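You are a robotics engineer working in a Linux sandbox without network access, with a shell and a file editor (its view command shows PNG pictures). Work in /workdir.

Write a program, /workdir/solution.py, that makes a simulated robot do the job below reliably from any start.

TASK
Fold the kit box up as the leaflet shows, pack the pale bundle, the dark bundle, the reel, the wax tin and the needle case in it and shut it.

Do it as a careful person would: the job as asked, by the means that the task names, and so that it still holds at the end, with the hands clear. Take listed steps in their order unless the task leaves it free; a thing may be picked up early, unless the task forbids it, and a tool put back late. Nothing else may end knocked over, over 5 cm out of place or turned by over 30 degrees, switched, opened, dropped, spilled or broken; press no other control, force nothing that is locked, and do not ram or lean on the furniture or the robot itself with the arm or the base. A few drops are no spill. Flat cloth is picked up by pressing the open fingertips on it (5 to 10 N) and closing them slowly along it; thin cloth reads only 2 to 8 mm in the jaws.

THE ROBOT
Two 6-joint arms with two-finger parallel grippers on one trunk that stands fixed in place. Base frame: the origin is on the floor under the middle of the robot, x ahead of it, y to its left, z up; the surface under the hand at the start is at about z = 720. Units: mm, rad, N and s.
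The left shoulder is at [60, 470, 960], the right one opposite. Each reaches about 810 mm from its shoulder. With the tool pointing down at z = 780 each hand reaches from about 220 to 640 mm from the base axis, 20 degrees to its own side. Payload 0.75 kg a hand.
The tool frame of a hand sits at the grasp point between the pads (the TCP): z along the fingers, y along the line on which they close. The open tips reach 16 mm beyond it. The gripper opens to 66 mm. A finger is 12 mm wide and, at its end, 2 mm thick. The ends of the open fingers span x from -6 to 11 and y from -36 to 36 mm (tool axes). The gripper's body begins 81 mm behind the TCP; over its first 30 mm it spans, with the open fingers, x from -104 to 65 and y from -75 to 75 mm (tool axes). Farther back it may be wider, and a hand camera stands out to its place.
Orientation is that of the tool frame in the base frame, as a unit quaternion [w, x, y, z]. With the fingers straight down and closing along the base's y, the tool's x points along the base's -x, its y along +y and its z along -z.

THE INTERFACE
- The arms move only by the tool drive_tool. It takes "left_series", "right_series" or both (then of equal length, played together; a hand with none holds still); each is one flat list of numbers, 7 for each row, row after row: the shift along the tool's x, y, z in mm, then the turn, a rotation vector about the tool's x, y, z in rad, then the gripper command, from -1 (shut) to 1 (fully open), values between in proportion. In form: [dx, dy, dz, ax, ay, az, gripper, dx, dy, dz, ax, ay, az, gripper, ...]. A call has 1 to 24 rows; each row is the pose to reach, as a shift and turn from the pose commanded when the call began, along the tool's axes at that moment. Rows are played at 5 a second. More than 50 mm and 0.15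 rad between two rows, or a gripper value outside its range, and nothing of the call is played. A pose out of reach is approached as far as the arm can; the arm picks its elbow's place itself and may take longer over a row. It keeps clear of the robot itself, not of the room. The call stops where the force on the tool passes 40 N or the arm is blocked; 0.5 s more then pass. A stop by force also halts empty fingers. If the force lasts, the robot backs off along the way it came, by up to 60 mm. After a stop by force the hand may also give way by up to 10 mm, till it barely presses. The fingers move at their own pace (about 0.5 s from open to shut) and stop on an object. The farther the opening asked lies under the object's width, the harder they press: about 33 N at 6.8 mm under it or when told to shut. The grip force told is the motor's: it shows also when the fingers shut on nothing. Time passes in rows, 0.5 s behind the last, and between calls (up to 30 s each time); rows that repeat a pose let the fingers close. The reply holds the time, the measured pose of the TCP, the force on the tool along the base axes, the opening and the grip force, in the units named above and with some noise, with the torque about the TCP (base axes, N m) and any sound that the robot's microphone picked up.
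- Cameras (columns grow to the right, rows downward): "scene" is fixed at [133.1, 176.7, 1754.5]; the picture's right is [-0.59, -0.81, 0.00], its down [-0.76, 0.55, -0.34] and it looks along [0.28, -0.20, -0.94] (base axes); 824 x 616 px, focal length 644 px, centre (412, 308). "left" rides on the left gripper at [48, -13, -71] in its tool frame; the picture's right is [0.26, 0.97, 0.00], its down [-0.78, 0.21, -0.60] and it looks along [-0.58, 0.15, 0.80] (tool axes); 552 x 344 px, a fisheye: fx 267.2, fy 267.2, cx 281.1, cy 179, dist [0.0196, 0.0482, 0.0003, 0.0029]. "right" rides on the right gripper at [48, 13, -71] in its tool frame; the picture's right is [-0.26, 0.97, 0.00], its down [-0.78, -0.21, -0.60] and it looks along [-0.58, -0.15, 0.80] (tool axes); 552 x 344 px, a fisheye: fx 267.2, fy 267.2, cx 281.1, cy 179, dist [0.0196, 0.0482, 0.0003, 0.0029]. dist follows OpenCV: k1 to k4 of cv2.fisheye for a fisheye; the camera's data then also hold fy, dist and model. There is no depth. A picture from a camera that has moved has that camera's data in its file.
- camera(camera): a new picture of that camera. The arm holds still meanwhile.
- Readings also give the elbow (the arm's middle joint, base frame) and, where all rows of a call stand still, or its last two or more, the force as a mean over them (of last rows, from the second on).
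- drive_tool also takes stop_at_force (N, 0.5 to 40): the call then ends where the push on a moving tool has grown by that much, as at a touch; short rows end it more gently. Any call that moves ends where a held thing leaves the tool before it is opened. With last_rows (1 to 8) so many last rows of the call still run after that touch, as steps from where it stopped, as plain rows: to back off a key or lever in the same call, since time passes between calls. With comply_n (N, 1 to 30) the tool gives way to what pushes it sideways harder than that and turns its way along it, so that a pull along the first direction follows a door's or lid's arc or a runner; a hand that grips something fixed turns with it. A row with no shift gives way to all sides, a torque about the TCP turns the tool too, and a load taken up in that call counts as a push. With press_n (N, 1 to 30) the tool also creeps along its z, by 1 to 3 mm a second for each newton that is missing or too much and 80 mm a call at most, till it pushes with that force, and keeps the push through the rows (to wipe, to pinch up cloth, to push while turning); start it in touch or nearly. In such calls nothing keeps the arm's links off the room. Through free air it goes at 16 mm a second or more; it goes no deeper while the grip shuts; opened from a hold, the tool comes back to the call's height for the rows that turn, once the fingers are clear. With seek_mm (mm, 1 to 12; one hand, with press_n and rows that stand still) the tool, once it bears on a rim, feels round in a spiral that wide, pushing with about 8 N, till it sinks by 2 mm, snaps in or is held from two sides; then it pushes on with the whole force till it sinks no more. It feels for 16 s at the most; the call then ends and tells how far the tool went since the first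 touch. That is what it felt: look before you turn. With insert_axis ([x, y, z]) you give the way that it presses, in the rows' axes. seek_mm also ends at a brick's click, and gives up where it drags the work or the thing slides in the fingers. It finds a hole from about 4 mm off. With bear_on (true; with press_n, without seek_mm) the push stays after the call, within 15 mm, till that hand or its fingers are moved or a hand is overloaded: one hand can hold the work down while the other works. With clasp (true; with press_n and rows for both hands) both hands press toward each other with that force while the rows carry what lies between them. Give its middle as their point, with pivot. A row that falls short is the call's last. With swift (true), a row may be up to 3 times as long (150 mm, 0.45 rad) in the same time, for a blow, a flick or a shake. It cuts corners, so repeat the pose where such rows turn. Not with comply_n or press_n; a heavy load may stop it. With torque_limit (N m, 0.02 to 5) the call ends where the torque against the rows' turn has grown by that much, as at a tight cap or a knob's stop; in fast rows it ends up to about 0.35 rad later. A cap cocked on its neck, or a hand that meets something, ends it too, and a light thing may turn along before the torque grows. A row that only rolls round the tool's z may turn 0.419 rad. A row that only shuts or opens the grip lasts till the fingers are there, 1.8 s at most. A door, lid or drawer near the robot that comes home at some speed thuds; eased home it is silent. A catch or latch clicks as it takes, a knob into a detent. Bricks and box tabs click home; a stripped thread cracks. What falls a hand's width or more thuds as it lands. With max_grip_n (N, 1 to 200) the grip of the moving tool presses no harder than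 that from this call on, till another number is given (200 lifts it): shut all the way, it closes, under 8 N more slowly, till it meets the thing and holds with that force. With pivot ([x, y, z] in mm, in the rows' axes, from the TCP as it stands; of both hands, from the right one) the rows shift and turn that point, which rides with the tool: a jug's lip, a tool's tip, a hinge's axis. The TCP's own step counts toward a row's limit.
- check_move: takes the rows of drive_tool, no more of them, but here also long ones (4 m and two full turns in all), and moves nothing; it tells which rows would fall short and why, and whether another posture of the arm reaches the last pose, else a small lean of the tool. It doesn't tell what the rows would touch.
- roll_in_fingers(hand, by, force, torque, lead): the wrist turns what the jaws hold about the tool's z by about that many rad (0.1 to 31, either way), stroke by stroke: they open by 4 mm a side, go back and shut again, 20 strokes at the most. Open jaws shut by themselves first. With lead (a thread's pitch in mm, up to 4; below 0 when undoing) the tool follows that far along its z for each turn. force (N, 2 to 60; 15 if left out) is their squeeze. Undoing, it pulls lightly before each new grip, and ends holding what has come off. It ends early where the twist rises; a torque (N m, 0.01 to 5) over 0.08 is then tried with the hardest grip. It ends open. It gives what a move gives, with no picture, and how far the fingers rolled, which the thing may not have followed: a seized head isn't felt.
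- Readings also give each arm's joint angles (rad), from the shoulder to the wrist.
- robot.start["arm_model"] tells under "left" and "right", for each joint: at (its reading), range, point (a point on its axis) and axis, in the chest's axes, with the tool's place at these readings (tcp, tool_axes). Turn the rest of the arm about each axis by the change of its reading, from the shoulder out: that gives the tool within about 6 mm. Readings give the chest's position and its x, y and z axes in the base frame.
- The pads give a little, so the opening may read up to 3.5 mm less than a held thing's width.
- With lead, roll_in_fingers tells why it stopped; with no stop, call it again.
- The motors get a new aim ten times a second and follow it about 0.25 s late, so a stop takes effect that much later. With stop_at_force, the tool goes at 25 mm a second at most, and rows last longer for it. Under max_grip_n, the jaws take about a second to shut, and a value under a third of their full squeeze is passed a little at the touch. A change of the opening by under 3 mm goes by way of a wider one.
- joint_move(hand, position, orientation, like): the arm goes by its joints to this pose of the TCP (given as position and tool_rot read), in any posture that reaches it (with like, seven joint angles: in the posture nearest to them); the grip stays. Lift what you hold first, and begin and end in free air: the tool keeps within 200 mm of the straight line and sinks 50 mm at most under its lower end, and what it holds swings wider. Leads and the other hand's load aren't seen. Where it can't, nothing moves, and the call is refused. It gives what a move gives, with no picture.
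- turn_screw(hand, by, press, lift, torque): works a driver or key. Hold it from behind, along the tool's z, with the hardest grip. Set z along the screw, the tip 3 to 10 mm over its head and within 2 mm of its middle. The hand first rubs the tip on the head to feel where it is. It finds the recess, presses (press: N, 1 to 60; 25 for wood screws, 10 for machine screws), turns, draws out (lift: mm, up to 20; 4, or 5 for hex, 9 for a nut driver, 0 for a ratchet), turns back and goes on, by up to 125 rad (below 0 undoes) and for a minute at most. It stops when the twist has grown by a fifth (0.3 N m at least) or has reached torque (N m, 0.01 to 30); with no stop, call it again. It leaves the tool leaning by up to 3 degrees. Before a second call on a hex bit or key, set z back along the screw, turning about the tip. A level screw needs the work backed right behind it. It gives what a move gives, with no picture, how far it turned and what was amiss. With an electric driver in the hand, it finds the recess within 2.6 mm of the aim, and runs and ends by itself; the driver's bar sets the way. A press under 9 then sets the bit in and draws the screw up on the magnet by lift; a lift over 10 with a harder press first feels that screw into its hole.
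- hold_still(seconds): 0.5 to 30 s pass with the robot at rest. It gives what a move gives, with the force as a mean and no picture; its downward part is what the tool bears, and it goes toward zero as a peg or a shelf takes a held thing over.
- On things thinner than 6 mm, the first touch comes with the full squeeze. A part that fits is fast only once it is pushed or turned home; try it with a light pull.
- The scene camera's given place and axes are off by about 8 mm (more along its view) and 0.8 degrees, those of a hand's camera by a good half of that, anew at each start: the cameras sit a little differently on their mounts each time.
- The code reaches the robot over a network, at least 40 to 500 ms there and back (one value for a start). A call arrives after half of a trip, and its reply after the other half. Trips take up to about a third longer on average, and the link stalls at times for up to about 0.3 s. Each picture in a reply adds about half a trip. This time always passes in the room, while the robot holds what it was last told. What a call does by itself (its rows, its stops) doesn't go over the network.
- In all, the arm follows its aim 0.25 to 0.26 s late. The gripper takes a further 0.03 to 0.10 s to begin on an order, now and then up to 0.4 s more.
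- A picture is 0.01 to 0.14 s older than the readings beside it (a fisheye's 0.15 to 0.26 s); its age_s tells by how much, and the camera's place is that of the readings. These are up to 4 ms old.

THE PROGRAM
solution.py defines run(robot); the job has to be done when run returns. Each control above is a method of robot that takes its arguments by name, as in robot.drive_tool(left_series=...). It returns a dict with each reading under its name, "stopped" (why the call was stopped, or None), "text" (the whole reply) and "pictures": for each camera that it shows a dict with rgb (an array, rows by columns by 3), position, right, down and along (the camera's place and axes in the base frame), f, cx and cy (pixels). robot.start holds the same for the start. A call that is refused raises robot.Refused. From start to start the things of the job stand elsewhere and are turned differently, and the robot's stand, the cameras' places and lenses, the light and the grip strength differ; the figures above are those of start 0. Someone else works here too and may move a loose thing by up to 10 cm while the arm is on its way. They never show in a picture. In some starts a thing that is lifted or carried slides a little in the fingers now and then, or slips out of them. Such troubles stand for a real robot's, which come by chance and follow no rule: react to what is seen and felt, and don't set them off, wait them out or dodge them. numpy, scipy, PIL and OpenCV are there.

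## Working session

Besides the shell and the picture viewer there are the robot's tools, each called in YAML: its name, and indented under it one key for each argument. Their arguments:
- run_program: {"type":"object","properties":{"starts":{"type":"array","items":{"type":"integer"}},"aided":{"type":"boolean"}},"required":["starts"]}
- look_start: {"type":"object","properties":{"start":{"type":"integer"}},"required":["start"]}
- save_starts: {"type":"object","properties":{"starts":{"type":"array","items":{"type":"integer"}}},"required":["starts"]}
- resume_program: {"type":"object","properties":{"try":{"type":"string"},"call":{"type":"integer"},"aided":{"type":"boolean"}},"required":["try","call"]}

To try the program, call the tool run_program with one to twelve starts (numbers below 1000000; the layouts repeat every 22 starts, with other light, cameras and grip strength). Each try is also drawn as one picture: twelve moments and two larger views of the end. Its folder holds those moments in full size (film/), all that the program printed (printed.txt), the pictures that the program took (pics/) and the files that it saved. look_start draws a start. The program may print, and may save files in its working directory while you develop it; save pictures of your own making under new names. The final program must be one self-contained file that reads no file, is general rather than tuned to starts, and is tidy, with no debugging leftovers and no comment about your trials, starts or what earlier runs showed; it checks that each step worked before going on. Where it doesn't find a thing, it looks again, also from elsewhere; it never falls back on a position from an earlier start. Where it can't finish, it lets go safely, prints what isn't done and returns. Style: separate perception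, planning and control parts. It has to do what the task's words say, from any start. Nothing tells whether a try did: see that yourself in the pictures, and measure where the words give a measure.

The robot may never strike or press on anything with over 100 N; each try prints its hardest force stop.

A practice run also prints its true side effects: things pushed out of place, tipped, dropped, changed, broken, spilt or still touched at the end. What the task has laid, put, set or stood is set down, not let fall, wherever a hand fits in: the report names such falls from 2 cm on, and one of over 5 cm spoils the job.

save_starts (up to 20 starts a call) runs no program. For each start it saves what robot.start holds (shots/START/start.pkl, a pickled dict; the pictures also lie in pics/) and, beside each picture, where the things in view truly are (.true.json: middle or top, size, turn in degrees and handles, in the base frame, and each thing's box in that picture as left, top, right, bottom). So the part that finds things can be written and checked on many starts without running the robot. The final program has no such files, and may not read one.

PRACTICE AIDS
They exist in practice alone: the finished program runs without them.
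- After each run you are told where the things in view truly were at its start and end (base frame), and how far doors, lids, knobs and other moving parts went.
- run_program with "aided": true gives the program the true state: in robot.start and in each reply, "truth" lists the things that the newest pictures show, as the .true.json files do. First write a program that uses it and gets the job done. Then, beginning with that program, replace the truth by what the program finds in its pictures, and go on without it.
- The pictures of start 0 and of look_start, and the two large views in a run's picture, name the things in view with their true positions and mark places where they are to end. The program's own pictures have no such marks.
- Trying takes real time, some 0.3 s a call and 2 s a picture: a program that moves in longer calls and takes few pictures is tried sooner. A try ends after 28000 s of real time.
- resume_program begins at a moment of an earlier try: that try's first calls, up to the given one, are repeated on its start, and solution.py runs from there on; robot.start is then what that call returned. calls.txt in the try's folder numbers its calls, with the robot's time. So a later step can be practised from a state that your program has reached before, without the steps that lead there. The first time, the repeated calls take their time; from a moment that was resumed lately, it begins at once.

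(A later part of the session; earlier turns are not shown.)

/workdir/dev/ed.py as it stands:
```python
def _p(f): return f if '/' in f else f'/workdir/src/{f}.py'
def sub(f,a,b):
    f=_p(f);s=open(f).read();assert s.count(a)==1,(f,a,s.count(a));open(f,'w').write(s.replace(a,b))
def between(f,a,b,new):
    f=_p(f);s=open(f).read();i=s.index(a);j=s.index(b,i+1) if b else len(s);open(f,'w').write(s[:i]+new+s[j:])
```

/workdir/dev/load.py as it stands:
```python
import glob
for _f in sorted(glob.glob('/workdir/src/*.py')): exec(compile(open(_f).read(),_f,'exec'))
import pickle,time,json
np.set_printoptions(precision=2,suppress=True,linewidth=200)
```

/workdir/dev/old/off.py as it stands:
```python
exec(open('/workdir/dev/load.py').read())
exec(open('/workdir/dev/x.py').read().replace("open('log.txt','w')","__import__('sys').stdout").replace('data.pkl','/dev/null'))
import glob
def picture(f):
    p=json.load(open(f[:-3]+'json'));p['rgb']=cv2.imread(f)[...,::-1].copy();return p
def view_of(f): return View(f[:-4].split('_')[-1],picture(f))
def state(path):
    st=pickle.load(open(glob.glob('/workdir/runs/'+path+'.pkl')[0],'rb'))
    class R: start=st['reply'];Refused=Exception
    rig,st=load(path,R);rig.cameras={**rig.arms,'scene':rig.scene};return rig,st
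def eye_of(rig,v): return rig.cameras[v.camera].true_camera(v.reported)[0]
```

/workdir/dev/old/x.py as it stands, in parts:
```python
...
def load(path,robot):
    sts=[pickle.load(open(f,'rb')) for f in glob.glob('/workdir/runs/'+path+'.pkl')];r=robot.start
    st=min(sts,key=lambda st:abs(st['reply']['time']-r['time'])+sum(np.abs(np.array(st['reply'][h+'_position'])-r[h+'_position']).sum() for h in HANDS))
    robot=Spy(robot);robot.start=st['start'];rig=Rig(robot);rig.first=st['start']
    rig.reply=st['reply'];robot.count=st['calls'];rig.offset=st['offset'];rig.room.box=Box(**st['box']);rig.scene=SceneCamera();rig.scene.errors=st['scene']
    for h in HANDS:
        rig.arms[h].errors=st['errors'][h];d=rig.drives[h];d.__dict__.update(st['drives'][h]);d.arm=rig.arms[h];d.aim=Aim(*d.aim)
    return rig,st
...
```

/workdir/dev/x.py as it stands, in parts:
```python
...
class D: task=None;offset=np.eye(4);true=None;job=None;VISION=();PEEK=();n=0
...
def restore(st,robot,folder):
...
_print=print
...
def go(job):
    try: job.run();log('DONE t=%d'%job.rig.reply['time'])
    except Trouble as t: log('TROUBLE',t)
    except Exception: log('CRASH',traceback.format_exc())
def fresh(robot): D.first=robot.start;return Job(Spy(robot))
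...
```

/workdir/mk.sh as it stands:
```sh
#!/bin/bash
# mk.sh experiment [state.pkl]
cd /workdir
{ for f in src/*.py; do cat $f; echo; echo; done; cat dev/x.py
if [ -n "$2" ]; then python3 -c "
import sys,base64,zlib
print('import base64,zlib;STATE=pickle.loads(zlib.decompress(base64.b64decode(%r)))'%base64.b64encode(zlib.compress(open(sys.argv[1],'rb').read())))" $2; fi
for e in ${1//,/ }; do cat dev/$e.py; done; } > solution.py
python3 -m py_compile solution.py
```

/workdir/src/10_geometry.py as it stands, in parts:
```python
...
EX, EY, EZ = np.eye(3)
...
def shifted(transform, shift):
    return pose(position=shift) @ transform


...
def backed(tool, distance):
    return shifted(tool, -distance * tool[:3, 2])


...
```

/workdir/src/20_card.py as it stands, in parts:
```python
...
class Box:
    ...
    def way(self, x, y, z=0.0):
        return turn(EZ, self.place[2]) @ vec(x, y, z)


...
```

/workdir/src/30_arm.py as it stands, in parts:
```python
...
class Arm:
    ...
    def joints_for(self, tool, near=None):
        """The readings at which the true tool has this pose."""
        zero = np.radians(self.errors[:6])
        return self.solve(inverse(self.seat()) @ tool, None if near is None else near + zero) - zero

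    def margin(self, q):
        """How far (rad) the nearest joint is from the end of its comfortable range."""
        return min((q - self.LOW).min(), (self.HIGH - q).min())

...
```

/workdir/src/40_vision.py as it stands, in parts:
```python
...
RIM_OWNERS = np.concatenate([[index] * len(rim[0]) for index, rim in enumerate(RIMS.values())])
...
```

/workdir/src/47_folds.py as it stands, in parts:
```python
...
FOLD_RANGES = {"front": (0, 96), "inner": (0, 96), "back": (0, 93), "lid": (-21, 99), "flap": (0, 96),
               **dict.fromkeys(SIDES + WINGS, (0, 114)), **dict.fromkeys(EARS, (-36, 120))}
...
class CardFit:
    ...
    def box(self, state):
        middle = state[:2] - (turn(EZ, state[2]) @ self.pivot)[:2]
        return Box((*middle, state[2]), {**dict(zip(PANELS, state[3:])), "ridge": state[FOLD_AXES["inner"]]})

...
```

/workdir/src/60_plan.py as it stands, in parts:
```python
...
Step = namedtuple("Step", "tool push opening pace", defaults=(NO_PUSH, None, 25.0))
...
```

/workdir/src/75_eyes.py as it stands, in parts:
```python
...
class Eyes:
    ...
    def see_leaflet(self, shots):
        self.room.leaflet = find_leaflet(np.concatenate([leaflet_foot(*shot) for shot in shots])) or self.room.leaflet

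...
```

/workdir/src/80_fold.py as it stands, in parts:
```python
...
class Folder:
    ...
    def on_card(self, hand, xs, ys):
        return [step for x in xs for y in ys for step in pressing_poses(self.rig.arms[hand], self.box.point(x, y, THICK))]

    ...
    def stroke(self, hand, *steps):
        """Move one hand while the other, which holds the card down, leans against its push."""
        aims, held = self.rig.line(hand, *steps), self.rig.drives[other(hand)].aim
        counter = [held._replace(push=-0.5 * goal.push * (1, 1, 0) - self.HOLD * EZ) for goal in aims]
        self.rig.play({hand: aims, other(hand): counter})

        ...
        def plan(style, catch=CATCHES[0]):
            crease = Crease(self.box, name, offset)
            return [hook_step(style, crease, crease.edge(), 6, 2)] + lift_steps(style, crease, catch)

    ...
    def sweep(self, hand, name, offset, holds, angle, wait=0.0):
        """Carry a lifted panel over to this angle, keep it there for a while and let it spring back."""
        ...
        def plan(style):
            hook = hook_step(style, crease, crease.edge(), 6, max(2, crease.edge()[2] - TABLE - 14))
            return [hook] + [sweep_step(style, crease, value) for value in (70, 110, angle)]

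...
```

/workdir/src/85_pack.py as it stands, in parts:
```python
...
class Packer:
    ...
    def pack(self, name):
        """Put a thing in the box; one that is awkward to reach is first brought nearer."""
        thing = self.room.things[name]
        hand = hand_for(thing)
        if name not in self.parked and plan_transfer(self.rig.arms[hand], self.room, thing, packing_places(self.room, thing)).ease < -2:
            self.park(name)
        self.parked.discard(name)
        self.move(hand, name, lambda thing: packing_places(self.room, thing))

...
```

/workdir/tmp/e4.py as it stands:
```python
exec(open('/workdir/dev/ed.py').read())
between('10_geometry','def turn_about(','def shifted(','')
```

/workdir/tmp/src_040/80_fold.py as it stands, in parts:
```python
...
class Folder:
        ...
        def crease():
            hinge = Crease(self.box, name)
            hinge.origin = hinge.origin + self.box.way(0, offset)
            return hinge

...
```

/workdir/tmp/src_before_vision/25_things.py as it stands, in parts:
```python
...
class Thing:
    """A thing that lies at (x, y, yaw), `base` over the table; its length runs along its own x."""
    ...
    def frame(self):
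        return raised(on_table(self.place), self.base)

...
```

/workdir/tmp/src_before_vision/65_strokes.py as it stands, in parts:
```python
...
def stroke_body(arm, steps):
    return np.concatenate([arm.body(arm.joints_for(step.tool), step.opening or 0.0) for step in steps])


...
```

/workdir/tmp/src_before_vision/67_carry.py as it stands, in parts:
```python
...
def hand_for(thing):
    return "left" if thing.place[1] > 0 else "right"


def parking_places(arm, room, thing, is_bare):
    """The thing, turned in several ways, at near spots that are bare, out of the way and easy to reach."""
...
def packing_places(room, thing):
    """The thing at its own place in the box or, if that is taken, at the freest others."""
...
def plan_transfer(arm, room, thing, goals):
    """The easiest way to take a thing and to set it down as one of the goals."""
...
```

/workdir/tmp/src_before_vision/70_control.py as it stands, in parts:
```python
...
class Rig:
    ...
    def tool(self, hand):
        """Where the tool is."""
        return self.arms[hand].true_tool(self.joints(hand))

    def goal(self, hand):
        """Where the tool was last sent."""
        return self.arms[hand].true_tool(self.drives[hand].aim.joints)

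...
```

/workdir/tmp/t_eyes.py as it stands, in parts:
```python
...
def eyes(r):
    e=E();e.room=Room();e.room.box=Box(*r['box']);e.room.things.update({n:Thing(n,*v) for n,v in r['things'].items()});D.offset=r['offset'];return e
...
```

View /workdir/tmp/leaf.png

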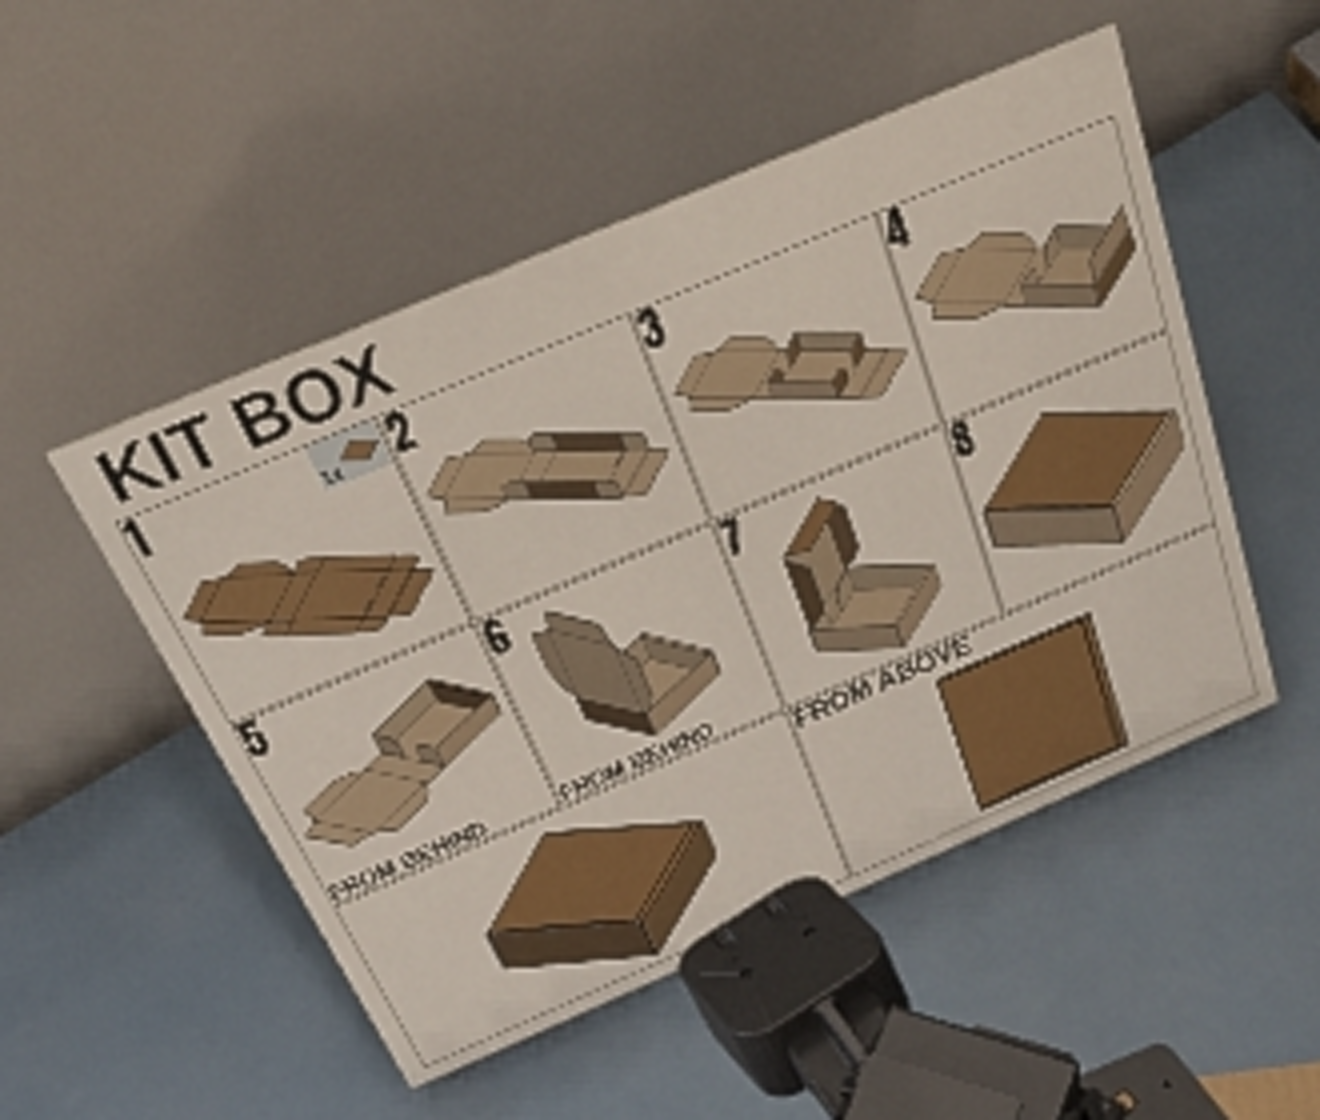

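```bash
cd /workdir; cat src/20_card.py; grep -n "def flap_steps" -A22 src/65_strokes.py; grep -h "raise the back wall" -A12 runs/045_start308/log.txt | head -30
```

```text
# ======================================================================================
# The card: its panels as they lie flat (x across, y toward the lid, origin under the floor's middle)
# ======================================================================================

THICK = 2.5
SIDE_X, SIDE_END, WALL_Y, WALL = 81.5, 83.2, 86.6, 51.2
RIDGE, INNER = 6.9, 49.0
LID_X, LID, WING, FLAP = 77.0, 162.8, 42.7, 42.5
LID_Y = WALL_Y + WALL
SIGNS = (-1, 1)

Panel = namedtuple("Panel", "parent hinge outward outline")


def _panels():
    def whole(half):
        return half + [(-x, y) for x, y in reversed(half)]

    top, inner, tip = -LID_Y, -LID_Y - RIDGE, LID_Y + LID
    panels = {
        "floor": (None, (0, 0), (0, 1), whole([(SIDE_X, -WALL_Y), (SIDE_X, WALL_Y)])),
        "front": ("floor", (0, -WALL_Y), (0, -1), whole([(83.5, top), (83.5, -WALL_Y)])),
        "ridge": ("front", (0, top), (0, -1), whole([(79.3, inner), (79.3, top)])),
        "inner": ("ridge", (0, inner), (0, -1), whole([(76, inner - INNER), (79.3, inner)])),
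        "back": ("floor", (0, WALL_Y), (0, 1), whole([(SIDE_X, WALL_Y), (SIDE_X, LID_Y)])),
        "lid": ("back", (0, LID_Y), (0, 1), whole([(LID_X, LID_Y), (LID_X, tip)])),
        "flap": ("lid", (0, tip), (0, 1), whole([(72.5, tip), (60.2, tip + FLAP)])),
    }
    for s in SIGNS:
        pairs = {
            "side": ("floor", (SIDE_X, 0), (1, 0),
                     [(SIDE_X, -SIDE_END), (132.5, -SIDE_END), (132.5, SIDE_END), (SIDE_X, SIDE_END)]),
            "front ear": (("side", s), (108, -SIDE_END), (0, -1),
                          [(85, -143.1), (120.5, -143.1), (130.7, -123), (130.7, -SIDE_END), (85, -SIDE_END)]),
            "back ear": (("side", s), (108, SIDE_END), (0, 1),
                         [(85, SIDE_END), (130.7, SIDE_END), (130.7, 121), (120.5, 141), (85, 141)]),
            "wing": ("lid", (LID_X, 220), (1, 0),
                     [(LID_X, 142.8), (91.2, 148.5), (104.3, 162.7), (LID_X + WING, 189), (LID_X + WING, 276.9), (LID_X, 294.1)]),
            "tab": ("inner", (45, inner - INNER), (0, -1),
                    [(30, -196.4), (59, -196.4), (61, inner - INNER), (28, inner - INNER)]),
        }
        for name, (parent, hinge, outward, outline) in pairs.items():
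            panels[name, s] = (parent, (s * hinge[0], hinge[1]), (s * outward[0], outward[1]),
                               [(s * x, y) for x, y in outline[::s]])
    return {name: Panel(parent, vec(*hinge, THICK / 2), vec(*outward, 0), np.array(outline, float))
            for name, (parent, hinge, outward, outline) in panels.items()}


PANELS = _panels()
SIDES, WINGS = ([(name, s) for s in SIGNS] for name in ("side", "wing"))
EARS = list(itertools.product(("front ear", "back ear"), SIGNS))
FRONT, BACK = ["front", "ridge", "inner"], ["back", "lid"]
SPRUNG_LID = {"back": 57.0, "lid": 53.0, "flap": 55.0}
WALLED = dict.fromkeys(FRONT + SIDES + EARS[:2], 89.5)


def ears_of(name):
    return [ear for ear in EARS if PANELS[ear].parent == name]


def _rim(name, step=5.0):
    """Points along a panel's outline, with the outward direction at each and whether the card is cut there."""
    outline, rows = PANELS[name].outline, []
    creases = [panel for key, panel in PANELS.items() if panel.parent and name in (key, panel.parent) and key[0] != "tab"]
    for a, b in zip(outline, np.roll(outline, -1, axis=0)):
        length = np.linalg.norm(b - a)
        if length > 12:
            along = (b - a) / length
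            cut = all(abs((np.array([a, b]) - panel.hinge[:2]) @ panel.outward[:2]).max() > 0.1 for panel in creases)
            rows += [((*(a + along * distance), THICK / 2), (along[1], -along[0], 0), cut)
                     for distance in np.linspace(3, length - 3, int(length / step))]
    return tuple(np.array(column) for column in zip(*rows))


def _hinge_twist(panel):
    """The 4 x 4 rate of a panel's pose as it folds, per rad."""
    twist, axis = np.zeros((4, 4)), np.cross(panel.outward, EZ)
    twist[:3] = np.cross(axis, [EX, EY, EZ, -panel.hinge]).T
    return twist


RIMS = {name: _rim(name) for name in PANELS}
HINGES = {name: _hinge_twist(panel) for name, panel in PANELS.items()}
CORNERS = np.array([[(*corner, THICK / 2, 1) for corner in np.pad(panel.outline, ((0, 6 - len(panel.outline)), (0, 0)), "edge")]
                    for panel in PANELS.values()])


class Box:
    """Where the card lies (x, y, yaw) and how far each panel is folded."""

    def __init__(self, place, folds=()):
        self.place = np.array(place, float)
        self.folds = dict.fromkeys(PANELS, 0.0)
        self.folds.update(folds)

    def folded(self, folds):
        return Box(self.place, {**self.folds, **folds})

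    def frames(self):
        """Each panel's transform from flat card coordinates to the room."""
        frames = {None: on_table(self.place)}
        for name, panel in PANELS.items():
            hinge, fold = HINGES[name], self.folds[name]
            frames[name] = frames[panel.parent] @ (np.eye(4) + sind(fold) * hinge + (1 - cosd(fold)) * hinge @ hinge)
        del frames[None]
        return frames

    def first_hit(self, eye, points, frames=None):
        """Distance from the eye to the card along the ray through each point; inf where it misses."""
        frames, rays = np.array(list((frames or self.frames()).values()))[:, :3], unit(points - eye).T
        corners = CORNERS @ frames.transpose(0, 2, 1) - eye
        depths = (corners[:, 0] * frames[..., 2]).sum(1)[:, None]
        bounds = np.cross(corners, np.roll(corners, -1, axis=1)) * np.sign(depths)[..., None]
        return np.where((bounds @ rays > -1e-6).all(1), abs(depths) / (abs(frames[..., 2] @ rays) + 1e-9), np.inf).min(0)

    def distance(self, points, names=PANELS):
        """Distance of each point from these panels."""
        nearest, frames = np.full(len(points), np.inf), self.frames()
        for name in names:
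            local, outline = carry(inverse(frames[name]), points), PANELS[name].outline
            edges, offsets = np.roll(outline, -1, axis=0) - outline, local[:, None, :2] - outline
            inside = (edges[:, 0] * offsets[..., 1] >= edges[:, 1] * offsets[..., 0]).all(1)
            shares = np.clip((offsets * edges).sum(2) / (edges * edges).sum(1), 0, 1)
            beside = np.where(inside, 0, np.linalg.norm(offsets - shares[..., None] * edges, axis=2).min(1))
            nearest = np.minimum(nearest, np.hypot(beside, local[:, 2] - THICK / 2) - THICK / 2)
        return nearest

    def standing(self, least=20.0):
        return [name for name, frame in self.frames().items() if frame[2, 2] < cosd(least)]

    def latched(self):
        """The front wall springs back far unless it is rolled over the ears."""
        return self.folds["front"] > 78

    def shut(self):
        """The lid springs up unless its flap is held behind the front wall."""
        return self.folds["back"] > 80 and self.folds["back"] + self.folds["lid"] > 171

    def faces_robot(self, sign):
        """Whether this side of the card is the one nearer the robot."""
        return self.way(sign, 0)[0] < 0

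    def edge(self, chain, folds=(), back=0.0):
        """A point `back` mm from the middle of the free edge of a chain of panels, if they had these folds."""
        y = back - LID_Y - RIDGE - INNER if chain == FRONT else LID_Y + LID + THICK / 2 - back
        return carry(self.folded(dict(zip(chain, folds))).frames()[chain[-1]], vec(0, y, 0))

    def local(self, points):
        return carry(inverse(on_table(self.place)), points)

    def point(self, x, y, z=0.0):
        return carry(on_table(self.place), vec(x, y, z))

    def way(self, x, y, z=0.0):
        return turn(EZ, self.place[2]) @ vec(x, y, z)


class Crease:
    """A panel's hinge. Angles count from `out`, where the panel points when flat, toward `up`."""

    YIELD, KEPT, STRENGTH = 11.0, 0.6, 0.7

    def __init__(self, box, name, offset=0.0):
        panel = PANELS[name]
        frame = box.frames()[panel.parent]
        self.origin, self.out, self.up = carry(frame, panel.hinge + offset * EY), frame[:3, :3] @ panel.outward, frame[:3, 2]
        self.name, self.along, self.rest = name, np.cross(self.out, self.up), box.folds[name]
        self.length = np.ptp(panel.outline @ np.cross(panel.outward, EZ)[:2])
        self.reach = ((panel.outline - panel.hinge[:2]) @ panel.outward[:2]).max()

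    def ray(self, angle):
        return cosd(angle) * self.out + sind(angle) * self.up

    def at(self, angle, radius):
        return self.origin + radius * self.ray(angle)

    def edge(self):
        return self.at(self.rest, self.reach)

    def moment(self, angle):
        """N mm that it takes to hold the panel at this angle."""
        farthest = max(angle, self.overfold_for(max(self.rest, 0)))
        share = (angle - self.rest_after(farthest)) / (farthest - self.rest_after(farthest))
        return self.STRENGTH * self.length * (1 + 0.004 * farthest) * max(0.0, share)

    @classmethod
    def rest_after(cls, angle):
        """Where a panel springs back to from this angle."""
        return cls.KEPT * max(0.0, angle - cls.YIELD)

    @classmethod
    def overfold_for(cls, rest):
        return rest / cls.KEPT + cls.YIELD
162:def flap_steps(style, box):
163-    """The jaws take the flap, which leans outward, and lift the lid by it."""
164-    def step(back, lid, direction, radius=20, opening=0.0):
165-        flap, angle = Crease(box.folded({"back": back, "lid": lid}), "flap"), direction - back - lid
166-        tool = finger_pose(style, -flap.ray(angle), flap.ray(angle - 90), flap.at(angle, radius))
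167-        return Step(tool, min(0.03 * back, 1) * EZ, opening, 12)
168-
169-    first = box.folds["back"], box.folds["lid"], max(sum(box.folds[name] for name in ("back", "lid", "flap")), 58)
170-    table = ((5, 2, 74), (12, 8, 85), (22, 12, 95), (34, 14, 103), (46, 15, 108), (55, 15, 110), (63, 15, 111))
171-    return [step(*first, 55, 34.0), step(*first, 20, 34.0), step(*first)] + [step(*row) for row in table if row[0] > first[0]]
172-
173-
174-ROLL_PIVOT = vec(1.8 - WALL_Y, WALL + THICK / 2)
175-
176-
177-def round_ridge(radius, angle):
178-    """Place (y, z) at this distance from the top of the upright front wall, `angle` from upright toward the inside."""
179-    return ROLL_PIVOT + radius * vec(sind(angle), cosd(angle))
180-
181-
182-def roll_step(style, box, place, tilt, push, sink):
183-    """The open hand with its inner fingertip at a place (y, z) in the box."""
184-    axes, inward = turn(box.way(1, 0), tilt), box.way(0, 1)
== raise the back wall 1 t=1802 #894
    team 30/38 gap 76 cpu 13
    press      r [ 0.7 -0.9  3.4] lag [ 0.7 -0.9 -0.1] F [-6 -8 14] w 0.0 #901 
    press      r [ 0.9 -1.1  3.5] lag [ 0.3 -0.2  0.3] F [-6 -5 24] w 0.0 #902 
    left Style(lean=-5, flip=1) holder lean 12.0 [ 0.7 -0.9  3.1]
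    lift_lid   l [  5.5 311.2  17.1] lag [ 0.8 -0.2 -1.4] F [-4  1  4] w 2.0 | H [ 0.4 -0.   0.3] #909 
    lift_lid   l [  5.9 290.8  88.9] lag [ 1.2 -0.6  1. ] F [ 2 -1 -7] w 2.0 | H [ 0.4 -0.   0.3] #910 
    lift_lid   l [  5.8 235.  168.8] lag [ 1.1  1.6 -1.9] F [-5  7 -3] w 2.0 | H [0.4 0.1 0.3] #911 
    lift_lid   l [  5.9 166.5 214.1] lag [ 1.1  1.8 -1.2] F [-7 12 -4] w 2.0 | H [0.4 0.1 0.3] #912 
    lift_lid   l [  5.8 138.6 224.5] lag [ 1.   2.3 -0.6] F [-8 15 -8] w 2.0 | H [0.4 0.2 0.4] #913 
    lift_lid   l [  5.5 232.1 172.9] lag [ 0.7 -1.3  2.2] F [ 7 -9  0] w 2.0 | H [0.5 0.2 0.3] #914 
    lift_lid   l [  5.4 232.6 172.7] lag [ 0.6 -0.8  2. ] F [-3  3 -2] w 50.2 | H [0.5 0.2 0.3] #915 
## t=1874 #928 [388.2 -47.5   1.9] front=90 ridge=90 inner=90 back=17 flap=51 sL=90 feL=90 beL=99 wL=93 sR=90 feR=90 beR=97 wR=100 | TRUE [-0.2  0.2 -0.1] 
```

```bash
cd /workdir; awk 'length>130{print FILENAME": "FNR": "$0}' src/*.py
```

```text
src/40_vision.py: 116:     return tuple(column[seen & (free if against_room else shows_cut & ~free)] for column in (points, tangents, outward, RIM_OWNERS))
src/47_folds.py: 34:         self.cuts = [(np.clip(view.roughness / 0.05, 0, 2) - 1) * np.clip(5 * cv2.GaussianBlur(view.cardness, (0, 0), 2) - 3.5, 0, 1)
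src/47_folds.py: 46:         starts = [self.climb(start, moves, (8, 4)) for state in places for start in self.variants(state, self.worked, 20)[:len(folds) or 1]]
src/47_folds.py: 80:             total += sum(cv2.mean(plane, mask)[0] * cv2.countNonZero(mask) for plane, mask in ((view.cardness, covered), (cuts, banded)))
src/47_folds.py: 99:         for folds in itertools.product(*(np.linspace(*FOLD_RANGES[name], 1 + np.ptp(FOLD_RANGES[name]) // step) for name in names)):
src/65_strokes.py: 58:     strokes = [(ease, style, stroke_body(arm, plan(style) + [Step(raised(plan(style)[-1].tool, 60), opening=plan(style)[-1].opening)]))
src/80_fold.py: 41:         holds = [[step for step in self.on_card(hand, [0], [y]) if rig.arms[hand].margin(rig.arms[hand].joints_for(motion @ step.tool)) > 0.05]
src/80_fold.py: 104:             self.stroke(hand, Step(shifted(rig.tool(hand), -1.5 * crease.out), -shove * crease.out - (6 if shove < 12 else 2) * EZ))
src/80_fold.py: 152:         self.sweep(hand, name, -30, self.on_card(self.lid_hand, (-45 * sign, -20 * sign), (15, 45)), 157 + 3 * again, 6 + 6 * again)
src/80_fold.py: 261:         rig.move(holder, Step(shifted(rig.tool(holder), box.way(0, -3, 6)), pace=6), Step(shifted(hold.tool, box.way(0, -45, 10))))
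src/80_fold.py: 287:         rig.move(holder, Step(shifted(rig.tool(holder), box.way(0, -6, 5)), pace=5), Step(shifted(rig.tool(holder), box.way(0, -70, 30))))
src/85_pack.py: 22:         if name not in self.parked and plan_transfer(self.rig.arms[hand], self.room, thing, packing_places(self.room, thing)).ease < -2:
```

```bash
cd /workdir; cat > tmp/e5.py <<'E'
exec(open('/workdir/dev/ed.py').read())
sub('40_vision','''    return tuple(column[seen & (free if against_room else shows_cut & ~free)] for column in (points, tangents, outward, RIM_OWNERS))''',
'''    kept = seen & (free if against_room else shows_cut & ~free)
    return tuple(column[kept] for column in (points, tangents, outward, RIM_OWNERS))''')
sub('47_folds',''', 0, 2) - 1) * np.clip(5 *''',''', 0, 2) - 1)
                     * np.clip(5 *''')
sub('47_folds','''(8, 4)) for state in places for start''','''(8, 4))
                  for state in places for start''')
sub('47_folds','''cv2.countNonZero(mask) for plane, mask''','''cv2.countNonZero(mask)
                         for plane, mask''')
sub('47_folds','''        for folds in itertools.product(*(np.linspace(*FOLD_RANGES[name], 1 + np.ptp(FOLD_RANGES[name]) // step) for name in names)):''',
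'''        ranges = [np.linspace(*FOLD_RANGES[name], 1 + np.ptp(FOLD_RANGES[name]) // step) for name in names]
        for folds in itertools.product(*ranges):''')
sub('65_strokes','''(ease, style, stroke_body(arm, plan(style) + [Step''','''(ease, style,
                stroke_body(arm, plan(style) + [Step''')
sub('80_fold','''self.on_card(hand, [0], [y]) if rig.arms''','''self.on_card(hand, [0], [y])
                  if rig.arms''')
sub('80_fold','''            self.stroke(hand, Step(shifted(rig.tool(hand), -1.5 * crease.out), -shove * crease.out - (6 if shove < 12 else 2) * EZ))''',
'''            push = -shove * crease.out - (6 if shove < 12 else 2) * EZ
            self.stroke(hand, Step(shifted(rig.tool(hand), -1.5 * crease.out), push))''')
sub('80_fold','''        self.sweep(hand, name, -30, self.on_card(self.lid_hand, (-45 * sign, -20 * sign), (15, 45)), 157''','''        holds = self.on_card(self.lid_hand, (-45 * sign, -20 * sign), (15, 45))
        self.sweep(hand, name, -30, holds, 157''')
sub('80_fold','''pace=6), Step(shifted(hold.tool''','''pace=6),
                 Step(shifted(hold.tool''')
sub('80_fold','''pace=5), Step(shifted(rig.tool(holder), box.way(0, -70''','''pace=5),
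                 Step(shifted(rig.tool(holder), box.way(0, -70''')
sub('85_pack','''        hand = hand_for(thing)
        if name not in self.parked and plan_transfer(self.rig.arms[hand], self.room, thing, packing_places(self.room, thing)).ease < -2:''',
'''        hand, places = hand_for(thing), packing_places(self.room, thing)
        if name not in self.parked and plan_transfer(self.rig.arms[hand], self.room, thing, places).ease < -2:''')
E
python3 tmp/e5.py; python3 dev/unused.py | head -5
cat > dev/e21.py <<'E'
def run(robot):
    D.VISION=('card','things')
    go(fresh(robot))
E
cat > tmp/t_reach2.py <<'E'
exec(open('/workdir/dev/off.py').read())
for run,name,hand in (('045_start315','pale bundle','left'),('045_start327','reel','right')):
    f=sorted(glob.glob(f'/workdir/runs/{run}/st_*.pkl'))[-1];st=pickle.load(open(f,'rb'))
    class R: start=st['start'];Refused=Exception
    job=restore(st,R,os.path.dirname(f));room=job.room;arm=job.rig.arms[hand];job.eyes.see_leaflet(job.eyes.overviews)
    t=room.things.get(name) or Thing(name,(758,-330,283));room.things[name]=t
    for goals in (packing_places(room,t),parking_places(arm,room,t,job.eyes.is_bare)):
        tr=plan_transfer(arm,room,t,goals);_print(name,t.place,round(room.leaflet.width),'ease',tr.ease,tr.hold is not None and (np.degrees(np.arccos(-tr.hold[2,2])),tr.goal.place,[round(arm.margin(arm.joints_for(backed(tr.start.frame()@tr.hold,b))),2) for b in(75,0)]))
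E
python3 tmp/t_reach2.py; grep -h " ease " runs/04[035]_*/log.txt | awk '{print $3,$5}' | sort -n | head -8; time python3 dev/ething.py things 8
```

```text
twice []
longest 130 0
['# Geometry', "# The card: its panels as they lie flat (x across, y toward the lid, origin under the floor's middle)", '# The things to pack, and the leaflet', '# The arms: kinematics, and how the true arm differs from its readings', '# Perception: pictures and edges', '# Perception: calibration against the flat card', '# Perception: finding the card and the leaflet', '# Perception: where the card lies and how far its panels are folded', '# Perception: the things, known by their tops', '# Planning: ways through the room', "# Planning: the hands' poses and strokes on the card", '# Planning: where things go, and how they are carried there', '# Control: driving the arms', '# Control: looking', '# Control: folding', '# Control: moving the things', '# The job: look, do the first step that is not done, and look again']
pale bundle [722.8 310.   96. ] 441 ease -15.432243924625944 (np.float64(35.000000000046825), array([427. ,  -1.4,  90.5]), [np.float64(0.31), np.float64(0.04)])
pale bundle [722.8 310.   96. ] 441 ease -6.181038642634259 (np.float64(35.000000000046825), array([538., 356.,  30.]), [np.float64(0.31), np.float64(0.04)])
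reel [ 758. -330.  283.] 442 ease -18.755641904934592 (np.float64(45.00000000001229), array([404.6, -53.7, 360.6]), [np.float64(0.07), np.float64(0.01)])
reel [ 758. -330.  283.] 442 ease -9.666385439299622 (np.float64(45.00000000001229), array([ 544., -386.,  300.]), [np.float64(0.07), np.float64(0.01)])
-16 35
-15 15
-12 25
-9 15
-7 15
-6 35
-3 0
-2 0
pale bundle  4 like [85. 85. 86. 89.] sd [0.4 0.7 0.3] max [0.8 1.7 0.7] | false 0 []
       045.308.0 left 0.85 [ 0.8 -0.1 -0.7] [353.  388.5 148. ] 0.0
       045.324.0 left 0.86 [ 0.8 -0.   0.2] [309.8 387.8 154. ] 0.0
       045.317.39 left 0.87 [ 0.1 -1.7 -0.4] [427.8  -8.2 270. ] 3.0
       045.317.39 left 0.87 [ 0.1 -1.7 -0.4] [427.8  -8.2 270. ] 3.0
dark bundle  4 like [79. 79. 83. 86.] sd [0.8 0.3 0.4] max [1.1 1.  0.8] | false 0 []
       045.324.0 left 0.79 [-0.4 -1.  -0.8] [572.5 369.  332. ] 0.0
       045.308.0 left 0.81 [-1.  -0.7  0.3] [627.  320.2 238. ] 0.0
       045.317.39 left 0.85 [ 0.1 -0.2 -0.4] [349.8  -6.  450. ] 3.0
       045.327.42 left 0.86 [ 1.1 -0.5 -0.2] [335.    7.2 270. ] 3.0
reel         4 like [90. 91. 94. 95.] sd [0.2 0.3 0. ] max [0.4 0.8 0. ] | false 0 []
       045.327.42 left 0.90 [-0.4 -0.8  0. ] [ 757.8 -329.5  283. ] 0.0
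       045.308.0 left 0.93 [-0.2 -0.1  0. ] [ 525.  -273.5   51. ] 0.0
       045.324.0 left 0.95 [-0.  -0.3  0. ] [ 303.8 -327.5   60. ] 0.0
       045.327.42 left 0.90 [-0.4 -0.8  0. ] [ 757.8 -329.5  283. ] 0.0
wax tin      4 like [79. 79. 80. 85.] sd [0.7 0.6 0. ] max [1.  1.4 0. ] | false 0 []
       045.317.39 left 0.79 [0.  0.1 0. ] [357.  -72.8  39. ] 3.0
       045.327.42 left 0.79 [-1.  -0.4  0. ] [ 452.5 -414.2   30. ] 0.0
       045.324.0 left 0.80 [ 0.9 -1.4  0. ] [ 495.8 -314.2   15. ] 0.0
       045.324.0 left 0.80 [ 0.9 -1.4  0. ] [ 495.8 -314.2   15. ] 0.0
needle case  4 like [83. 83. 85. 89.] sd [0.6 0.3 0.6] max [0.8 0.8 0.8] | false 0 []
       045.317.39 left 0.83 [ 0.8 -0.  -0.4] [ 414.5 -495.5  315. ] 0.0
       045.324.0 left 0.84 [-0.7 -0.8 -0.8] [ 381.  -352.2  242. ] 0.0
       045.308.0 left 0.86 [ 0.3 -0.7 -0.7] [ 282.5 -281.   208. ] 0.0
       045.324.0 left 0.84 [-0.7 -0.8 -0.8] [ 381.  -352.2  242. ] 0.0
cpu 28.954117863650005
real	5m36.686s
user	9m39.574s
sys	0m1.123s
```

```bash
cd /workdir; ./mk.sh e21 && tail -4 solution.py
```

```text
    log('    team %.0f/%.0f gap %.0f cpu %.0f'%(comfort(arm,plan(s),room),comfort(holder,[h],room),gap_between(stroke_body(arm,plan(s)),stroke_body(holder,[h._replace(opening=0.)])).min(),time.time()-t));return s,h
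def run(robot):
    D.VISION=('card','things')
    go(fresh(robot))
```

run_program:
  starts: [331,332,334,335,337,338,340,341,343,345,348,349]

```text
start 331: the program ran to its end; ended at 2995 s after 1346 calls; force stops 1, the hardest at 40 N; side effects: none; picture: runs/046_start331/film.png
truly, at the start (base frame, mm): kit box middle [451.0, 12.0, 721.0], turned 11.0 degrees; pale bundle middle [573.0, 304.0, 732.0], turned 118.0 degrees; kit box inside top [451.0, 13.0, 723.0], turned 11.0 degrees; dark bundle middle [318.0, 384.0, 732.0], turned -92.0 degrees; reel middle [598.0, -308.0, 732.0], turned -92.0 degrees; wax tin middle [469.0, -248.0, 730.0], turned 159.0 degrees; needle case middle [255.0, -249.0, 729.0], turned 124.0 degrees; kit box back wall middle [429.0, 122.0, 721.0], turned to -0.0 degrees (shut 90.0, open 0.0); kit box left back ear middle [324.0, 101.0, 721.0], turned to 0.0 degrees (shut 90.0, open 0.0); kit box lid middle [408.0, 227.0, 721.0], turned to 0.0 degrees (shut 90.0, open 0.0); kit box left lid wing middle [313.0, 211.0, 721.0], turned to 0.0 degrees (shut 90.0, open 0.0); kit box right back ear middle [534.0, 142.0, 721.0], turned to 0.0 degrees (shut 90.0, open 0.0); kit box left side middle [346.0, -9.0, 721.0], turned to -0.0 degrees (shut 90.0, open 0.0); kit box right lid wing middle [503.0, 249.0, 721.0], turned to 0.0 degrees (shut 90.0, open 0.0); kit box right side middle [556.0, 33.0, 721.0], turned to -0.0 degrees (shut 90.0, open 0.0); kit box lid flap middle [388.0, 327.0, 721.0], turned to 0.0 degrees (shut 90.0, open 0.0)
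truly, at the end (base frame, mm): kit box middle [408.0, -63.0, 721.0], turned -1.0 degrees; pale bundle middle [456.0, -27.0, 735.0], turned 6.0 degrees; kit box inside top [408.0, -61.0, 723.0], turned -1.0 degrees; dark bundle middle [353.0, -60.0, 735.0], turned -151.0 degrees; reel middle [442.0, -95.0, 735.0], turned -159.0 degrees; wax tin middle [379.0, -102.0, 733.0], turned -170.0 degrees; needle case middle [411.0, -36.0, 732.0], turned -91.0 degrees; pale slat middle [413.0, -556.0, 748.0], turned -90.0 degrees; kit box wall top middle [406.0, -146.0, 773.0], turned to 89.3 degrees (shut 90.0, open 0.0); pale slat middle [413.0, -608.0, 748.0], turned -89.0 degrees; kit box front wall middle [406.0, -149.0, 747.0], turned to 89.4 degrees (shut 90.0, open 0.0); kit box inner wall middle [406.0, -142.0, 747.0], turned to 89.8 degrees (shut 90.0, open 0.0); gift tray middle [400.0, 635.0, 734.0], turned -90.0 degrees; pale slat middle [413.0, -660.0, 748.0], turned -92.0 degrees; kit box lid middle [410.0, 46.0, 842.0], turned to 46.1 degrees (shut 90.0, open 0.0); kit box left lid wing middle [334.0, 28.0, 843.0], turned to 91.7 degrees (shut 90.0, open 0.0)
truly, parts that move: kit box back wall turns from 90 (shut) to 0 (open) degrees: -0 at the start, -1.1 to 90.9 on the way, 51.1 at the end; kit box left back ear turns from 90 (shut) to 0 (open) degrees: 0 at the start, -49.2 to 172 on the way, 91.4 at the end; kit box lid turns from 90 (shut) to 0 (open) degrees: 0 at the start, -1.4 to 77.7 on the way, 46.1 at the end; kit box left lid wing turns from 90 (shut) to 0 (open) degrees: 0 at the start, 0 to 161.3 on the way, 91.7 at the end; kit box right back ear turns from 90 (shut) to 0 (open) degrees: 0 at the start, -23.5 to 172 on the way, 92.7 at the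 end; kit box left side turns from 90 (shut) to 0 (open) degrees: -0 at the start, -0 to 152.1 on the way, 91.1 at the end; kit box right lid wing turns from 90 (shut) to 0 (open) degrees: 0 at the start, 0 to 161.8 on the way, 94 at the end; kit box right side turns from 90 (shut) to 0 (open) degrees: -0 at the start, -0 to 144.8 on the way, 91.4 at the end
Setback (fold side -1): the card's edge did not come up
Setback (fold back ear -1): a move was cut short: stopped in row 3 (right hand): the force on the tool passed its limit at 40 N (the readings are from after the stop); the commanded pose is now the measured one
Setback (fold back ear +1): a move was cut short: stopped in row 11 (left hand): the held thing left the tool; the commanded pose is now the measured one
Setback (shut the lid): the flap does not go in behind the front wall
Setback (shut the lid): the flap does not go in behind the front wall
Setback (shut the lid): the flap does not go in behind the front wall
Setback (shut the lid): the flap does not go in behind the front wall
Setback (shut the lid): the flap does not go in behind the front wall
Setback (shut the lid): the flap does not go in behind the front wall

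start 332: the program ran to its end; ended at 2205 s after 1075 calls; force stops 0; side effects: none; picture: runs/046_start332/film.png
truly, at the start (base frame, mm): kit box middle [466.0, 5.0, 721.0], turned 14.0 degrees; pale bundle middle [586.0, 388.0, 732.0], turned 92.0 degrees; kit box inside top [466.0, 7.0, 723.0], turned 14.0 degrees; dark bundle middle [398.0, 317.0, 735.0], turned 19.0 degrees; reel middle [643.0, -360.0, 732.0], turned -128.0 degrees; wax tin middle [414.0, -312.0, 730.0], turned 114.0 degrees; needle case middle [548.0, -272.0, 729.0], turned -120.0 degrees; kit box left front ear middle [389.0, -129.0, 721.0], turned to -0.0 degrees (shut 90.0, open 0.0); kit box inner wall middle [506.0, -160.0, 721.0], turned to 0.0 degrees (shut 90.0, open 0.0); kit box wall top middle [499.0, -132.0, 721.0], turned to 0.0 degrees (shut 90.0, open 0.0); kit box front wall middle [493.0, -104.0, 721.0], turned to -0.0 degrees (shut 90.0, open 0.0); kit box left back ear middle [336.0, 89.0, 721.0], turned to 0.0 degrees (shut 90.0, open 0.0); kit box left side middle [362.0, -20.0, 721.0], turned to -0.0 degrees (shut 90.0, open 0.0); kit box left lid wing middle [319.0, 199.0, 721.0], turned to 0.0 degrees (shut 90.0, open 0.0); kit box back wall middle [440.0, 114.0, 721.0], turned to 0.0 degrees (shut 90.0, open 0.0); kit box lid middle [414.0, 218.0, 721.0], turned to -0.0 degrees (shut 90.0, open 0.0)
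truly, at the end (base frame, mm): kit box middle [382.0, -53.0, 721.0], turned -1.0 degrees; kit box inside top [382.0, -51.0, 723.0], turned -1.0 degrees; kit box wall top middle [380.0, -136.0, 773.0], turned to 89.9 degrees (shut 90.0, open 0.0); kit box front wall middle [380.0, -139.0, 747.0], turned to 89.4 degrees (shut 90.0, open 0.0); kit box inner wall middle [381.0, -132.0, 747.0], turned to 89.3 degrees (shut 90.0, open 0.0); pale slat middle [513.0, -556.0, 748.0], turned -90.0 degrees; pale slat middle [513.0, -608.0, 748.0], turned -89.0 degrees; gift tray middle [500.0, 635.0, 734.0], turned -90.0 degrees; kit box lid middle [382.0, -46.0, 769.0], turned to 94.6 degrees (shut 90.0, open 0.0); kit box left side middle [301.0, -51.0, 747.0], turned to 89.6 degrees (shut 90.0, open 0.0); kit box left lid wing middle [306.0, -46.0, 749.0], turned to 91.6 degrees (shut 90.0, open 0.0); pale slat middle [513.0, -660.0, 748.0], turned -92.0 degrees; kit box back wall middle [384.0, 35.0, 747.0], turned to 87.7 degrees (shut 90.0, open 0.0); kit box right side middle [464.0, -54.0, 747.0], turned to 89.6 degrees (shut 90.0, open 0.0); dark slat middle [685.0, -556.0, 748.0], turned -88.0 degrees
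truly, parts that move: kit box left front ear turns from 90 (shut) to 0 (open) degrees: -0 at the start, -29.7 to 166.5 on the way, 89.6 at the end; kit box inner wall turns from 90 (shut) to 0 (open) degrees: 0 at the start, -0.1 to 108.9 on the way, 89.3 at the end; kit box wall top turns from 90 (shut) to 0 (open) degrees: 0 at the start, -0.4 to 97.4 on the way, 89.9 at the end; kit box front wall turns from 90 (shut) to 0 (open) degrees: -0 at the start, -0 to 90.5 on the way, 89.4 at the end; kit box left back ear turns from 90 (shut) to 0 (open) degrees: 0 at the start, -29.7 to 172 on the way, 89.5 at the end; kit box left side turns from 90 (shut) to 0 (open) degrees: -0 at the start, -0 to 147.3 on the way, 89.6 at the end; kit box left lid wing turns from 90 (shut) to 0 (open) degrees: 0 at the start, 0 to 158.7 on the way, 91.6 at the end; kit box back wall turns from 90 (shut) to 0 (open) degrees: 0 at the start, -0.2 to 90.7 on the way, 87.7 at the end
Setback (pack the pale bundle): the pale bundle is not in the jaws

start 334: the program ran to its end; ended at 2171 s after 1034 calls; force stops 1, the hardest at 40 N; side effects: none; picture: runs/046_start334/film.png
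truly, at the start (base frame, mm): kit box middle [475.0, -142.0, 721.0], turned 18.0 degrees; pale bundle middle [536.0, 361.0, 732.0], turned 136.0 degrees; kit box inside top [475.0, -140.0, 723.0], turned 18.0 degrees; dark bundle middle [561.0, 293.0, 732.0], turned -104.0 degrees; reel middle [427.0, -455.0, 732.0], turned 63.0 degrees; wax tin middle [617.0, -456.0, 730.0], turned -81.0 degrees; needle case middle [324.0, -326.0, 729.0], turned 21.0 degrees; kit box left lid wing middle [314.0, 40.0, 721.0], turned to 0.0 degrees (shut 90.0, open 0.0); kit box lid middle [408.0, 67.0, 721.0], turned to 0.0 degrees (shut 90.0, open 0.0); kit box left back ear middle [339.0, -69.0, 721.0], turned to 0.0 degrees (shut 90.0, open 0.0); kit box back wall middle [441.0, -35.0, 721.0], turned to -0.0 degrees (shut 90.0, open 0.0); kit box lid flap middle [376.0, 164.0, 721.0], turned to 0.0 degrees (shut 90.0, open 0.0); kit box left side middle [374.0, -175.0, 721.0], turned to -0.0 degrees (shut 90.0, open 0.0); kit box left front ear middle [409.0, -282.0, 721.0], turned to -0.0 degrees (shut 90.0, open 0.0); kit box right lid wing middle [499.0, 100.0, 721.0], turned to 0.0 degrees (shut 90.0, open 0.0); kit box right back ear middle [543.0, -3.0, 721.0], turned to 0.0 degrees (shut 90.0, open 0.0)
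truly, at the end (base frame, mm): kit box middle [385.0, -50.0, 721.0], turned 0.0 degrees; kit box inside top [385.0, -48.0, 723.0], turned 0.0 degrees; gift tray middle [450.0, 535.0, 734.0], turned -90.0 degrees; kit box wall top middle [385.0, -134.0, 772.0], turned to 90.7 degrees (shut 90.0, open 0.0); kit box front wall middle [386.0, -137.0, 747.0], turned to 89.4 degrees (shut 90.0, open 0.0); kit box inner wall middle [385.0, -130.0, 747.0], turned to 88.5 degrees (shut 90.0, open 0.0); pale slat middle [463.0, -656.0, 748.0], turned -90.0 degrees; kit box lid middle [385.0, -43.0, 769.0], turned to 94.6 degrees (shut 90.0, open 0.0); kit box left side middle [303.0, -50.0, 747.0], turned to 89.6 degrees (shut 90.0, open 0.0); kit box left lid wing middle [310.0, -46.0, 749.0], turned to 94.3 degrees (shut 90.0, open 0.0); kit box back wall middle [385.0, 38.0, 747.0], turned to 87.7 degrees (shut 90.0, open 0.0); kit box left back ear middle [332.0, 33.0, 747.0], turned to 89.5 degrees (shut 90.0, open 0.0); pale slat middle [463.0, -708.0, 748.0], turned -89.0 degrees; kit box right side middle [467.0, -50.0, 747.0], turned to 89.6 degrees (shut 90.0, open 0.0); kit box right lid wing middle [460.0, -45.0, 749.0], turned to 96.7 degrees (shut 90.0, open 0.0); pale slat middle [463.0, -760.0, 748.0], turned -92.0 degrees
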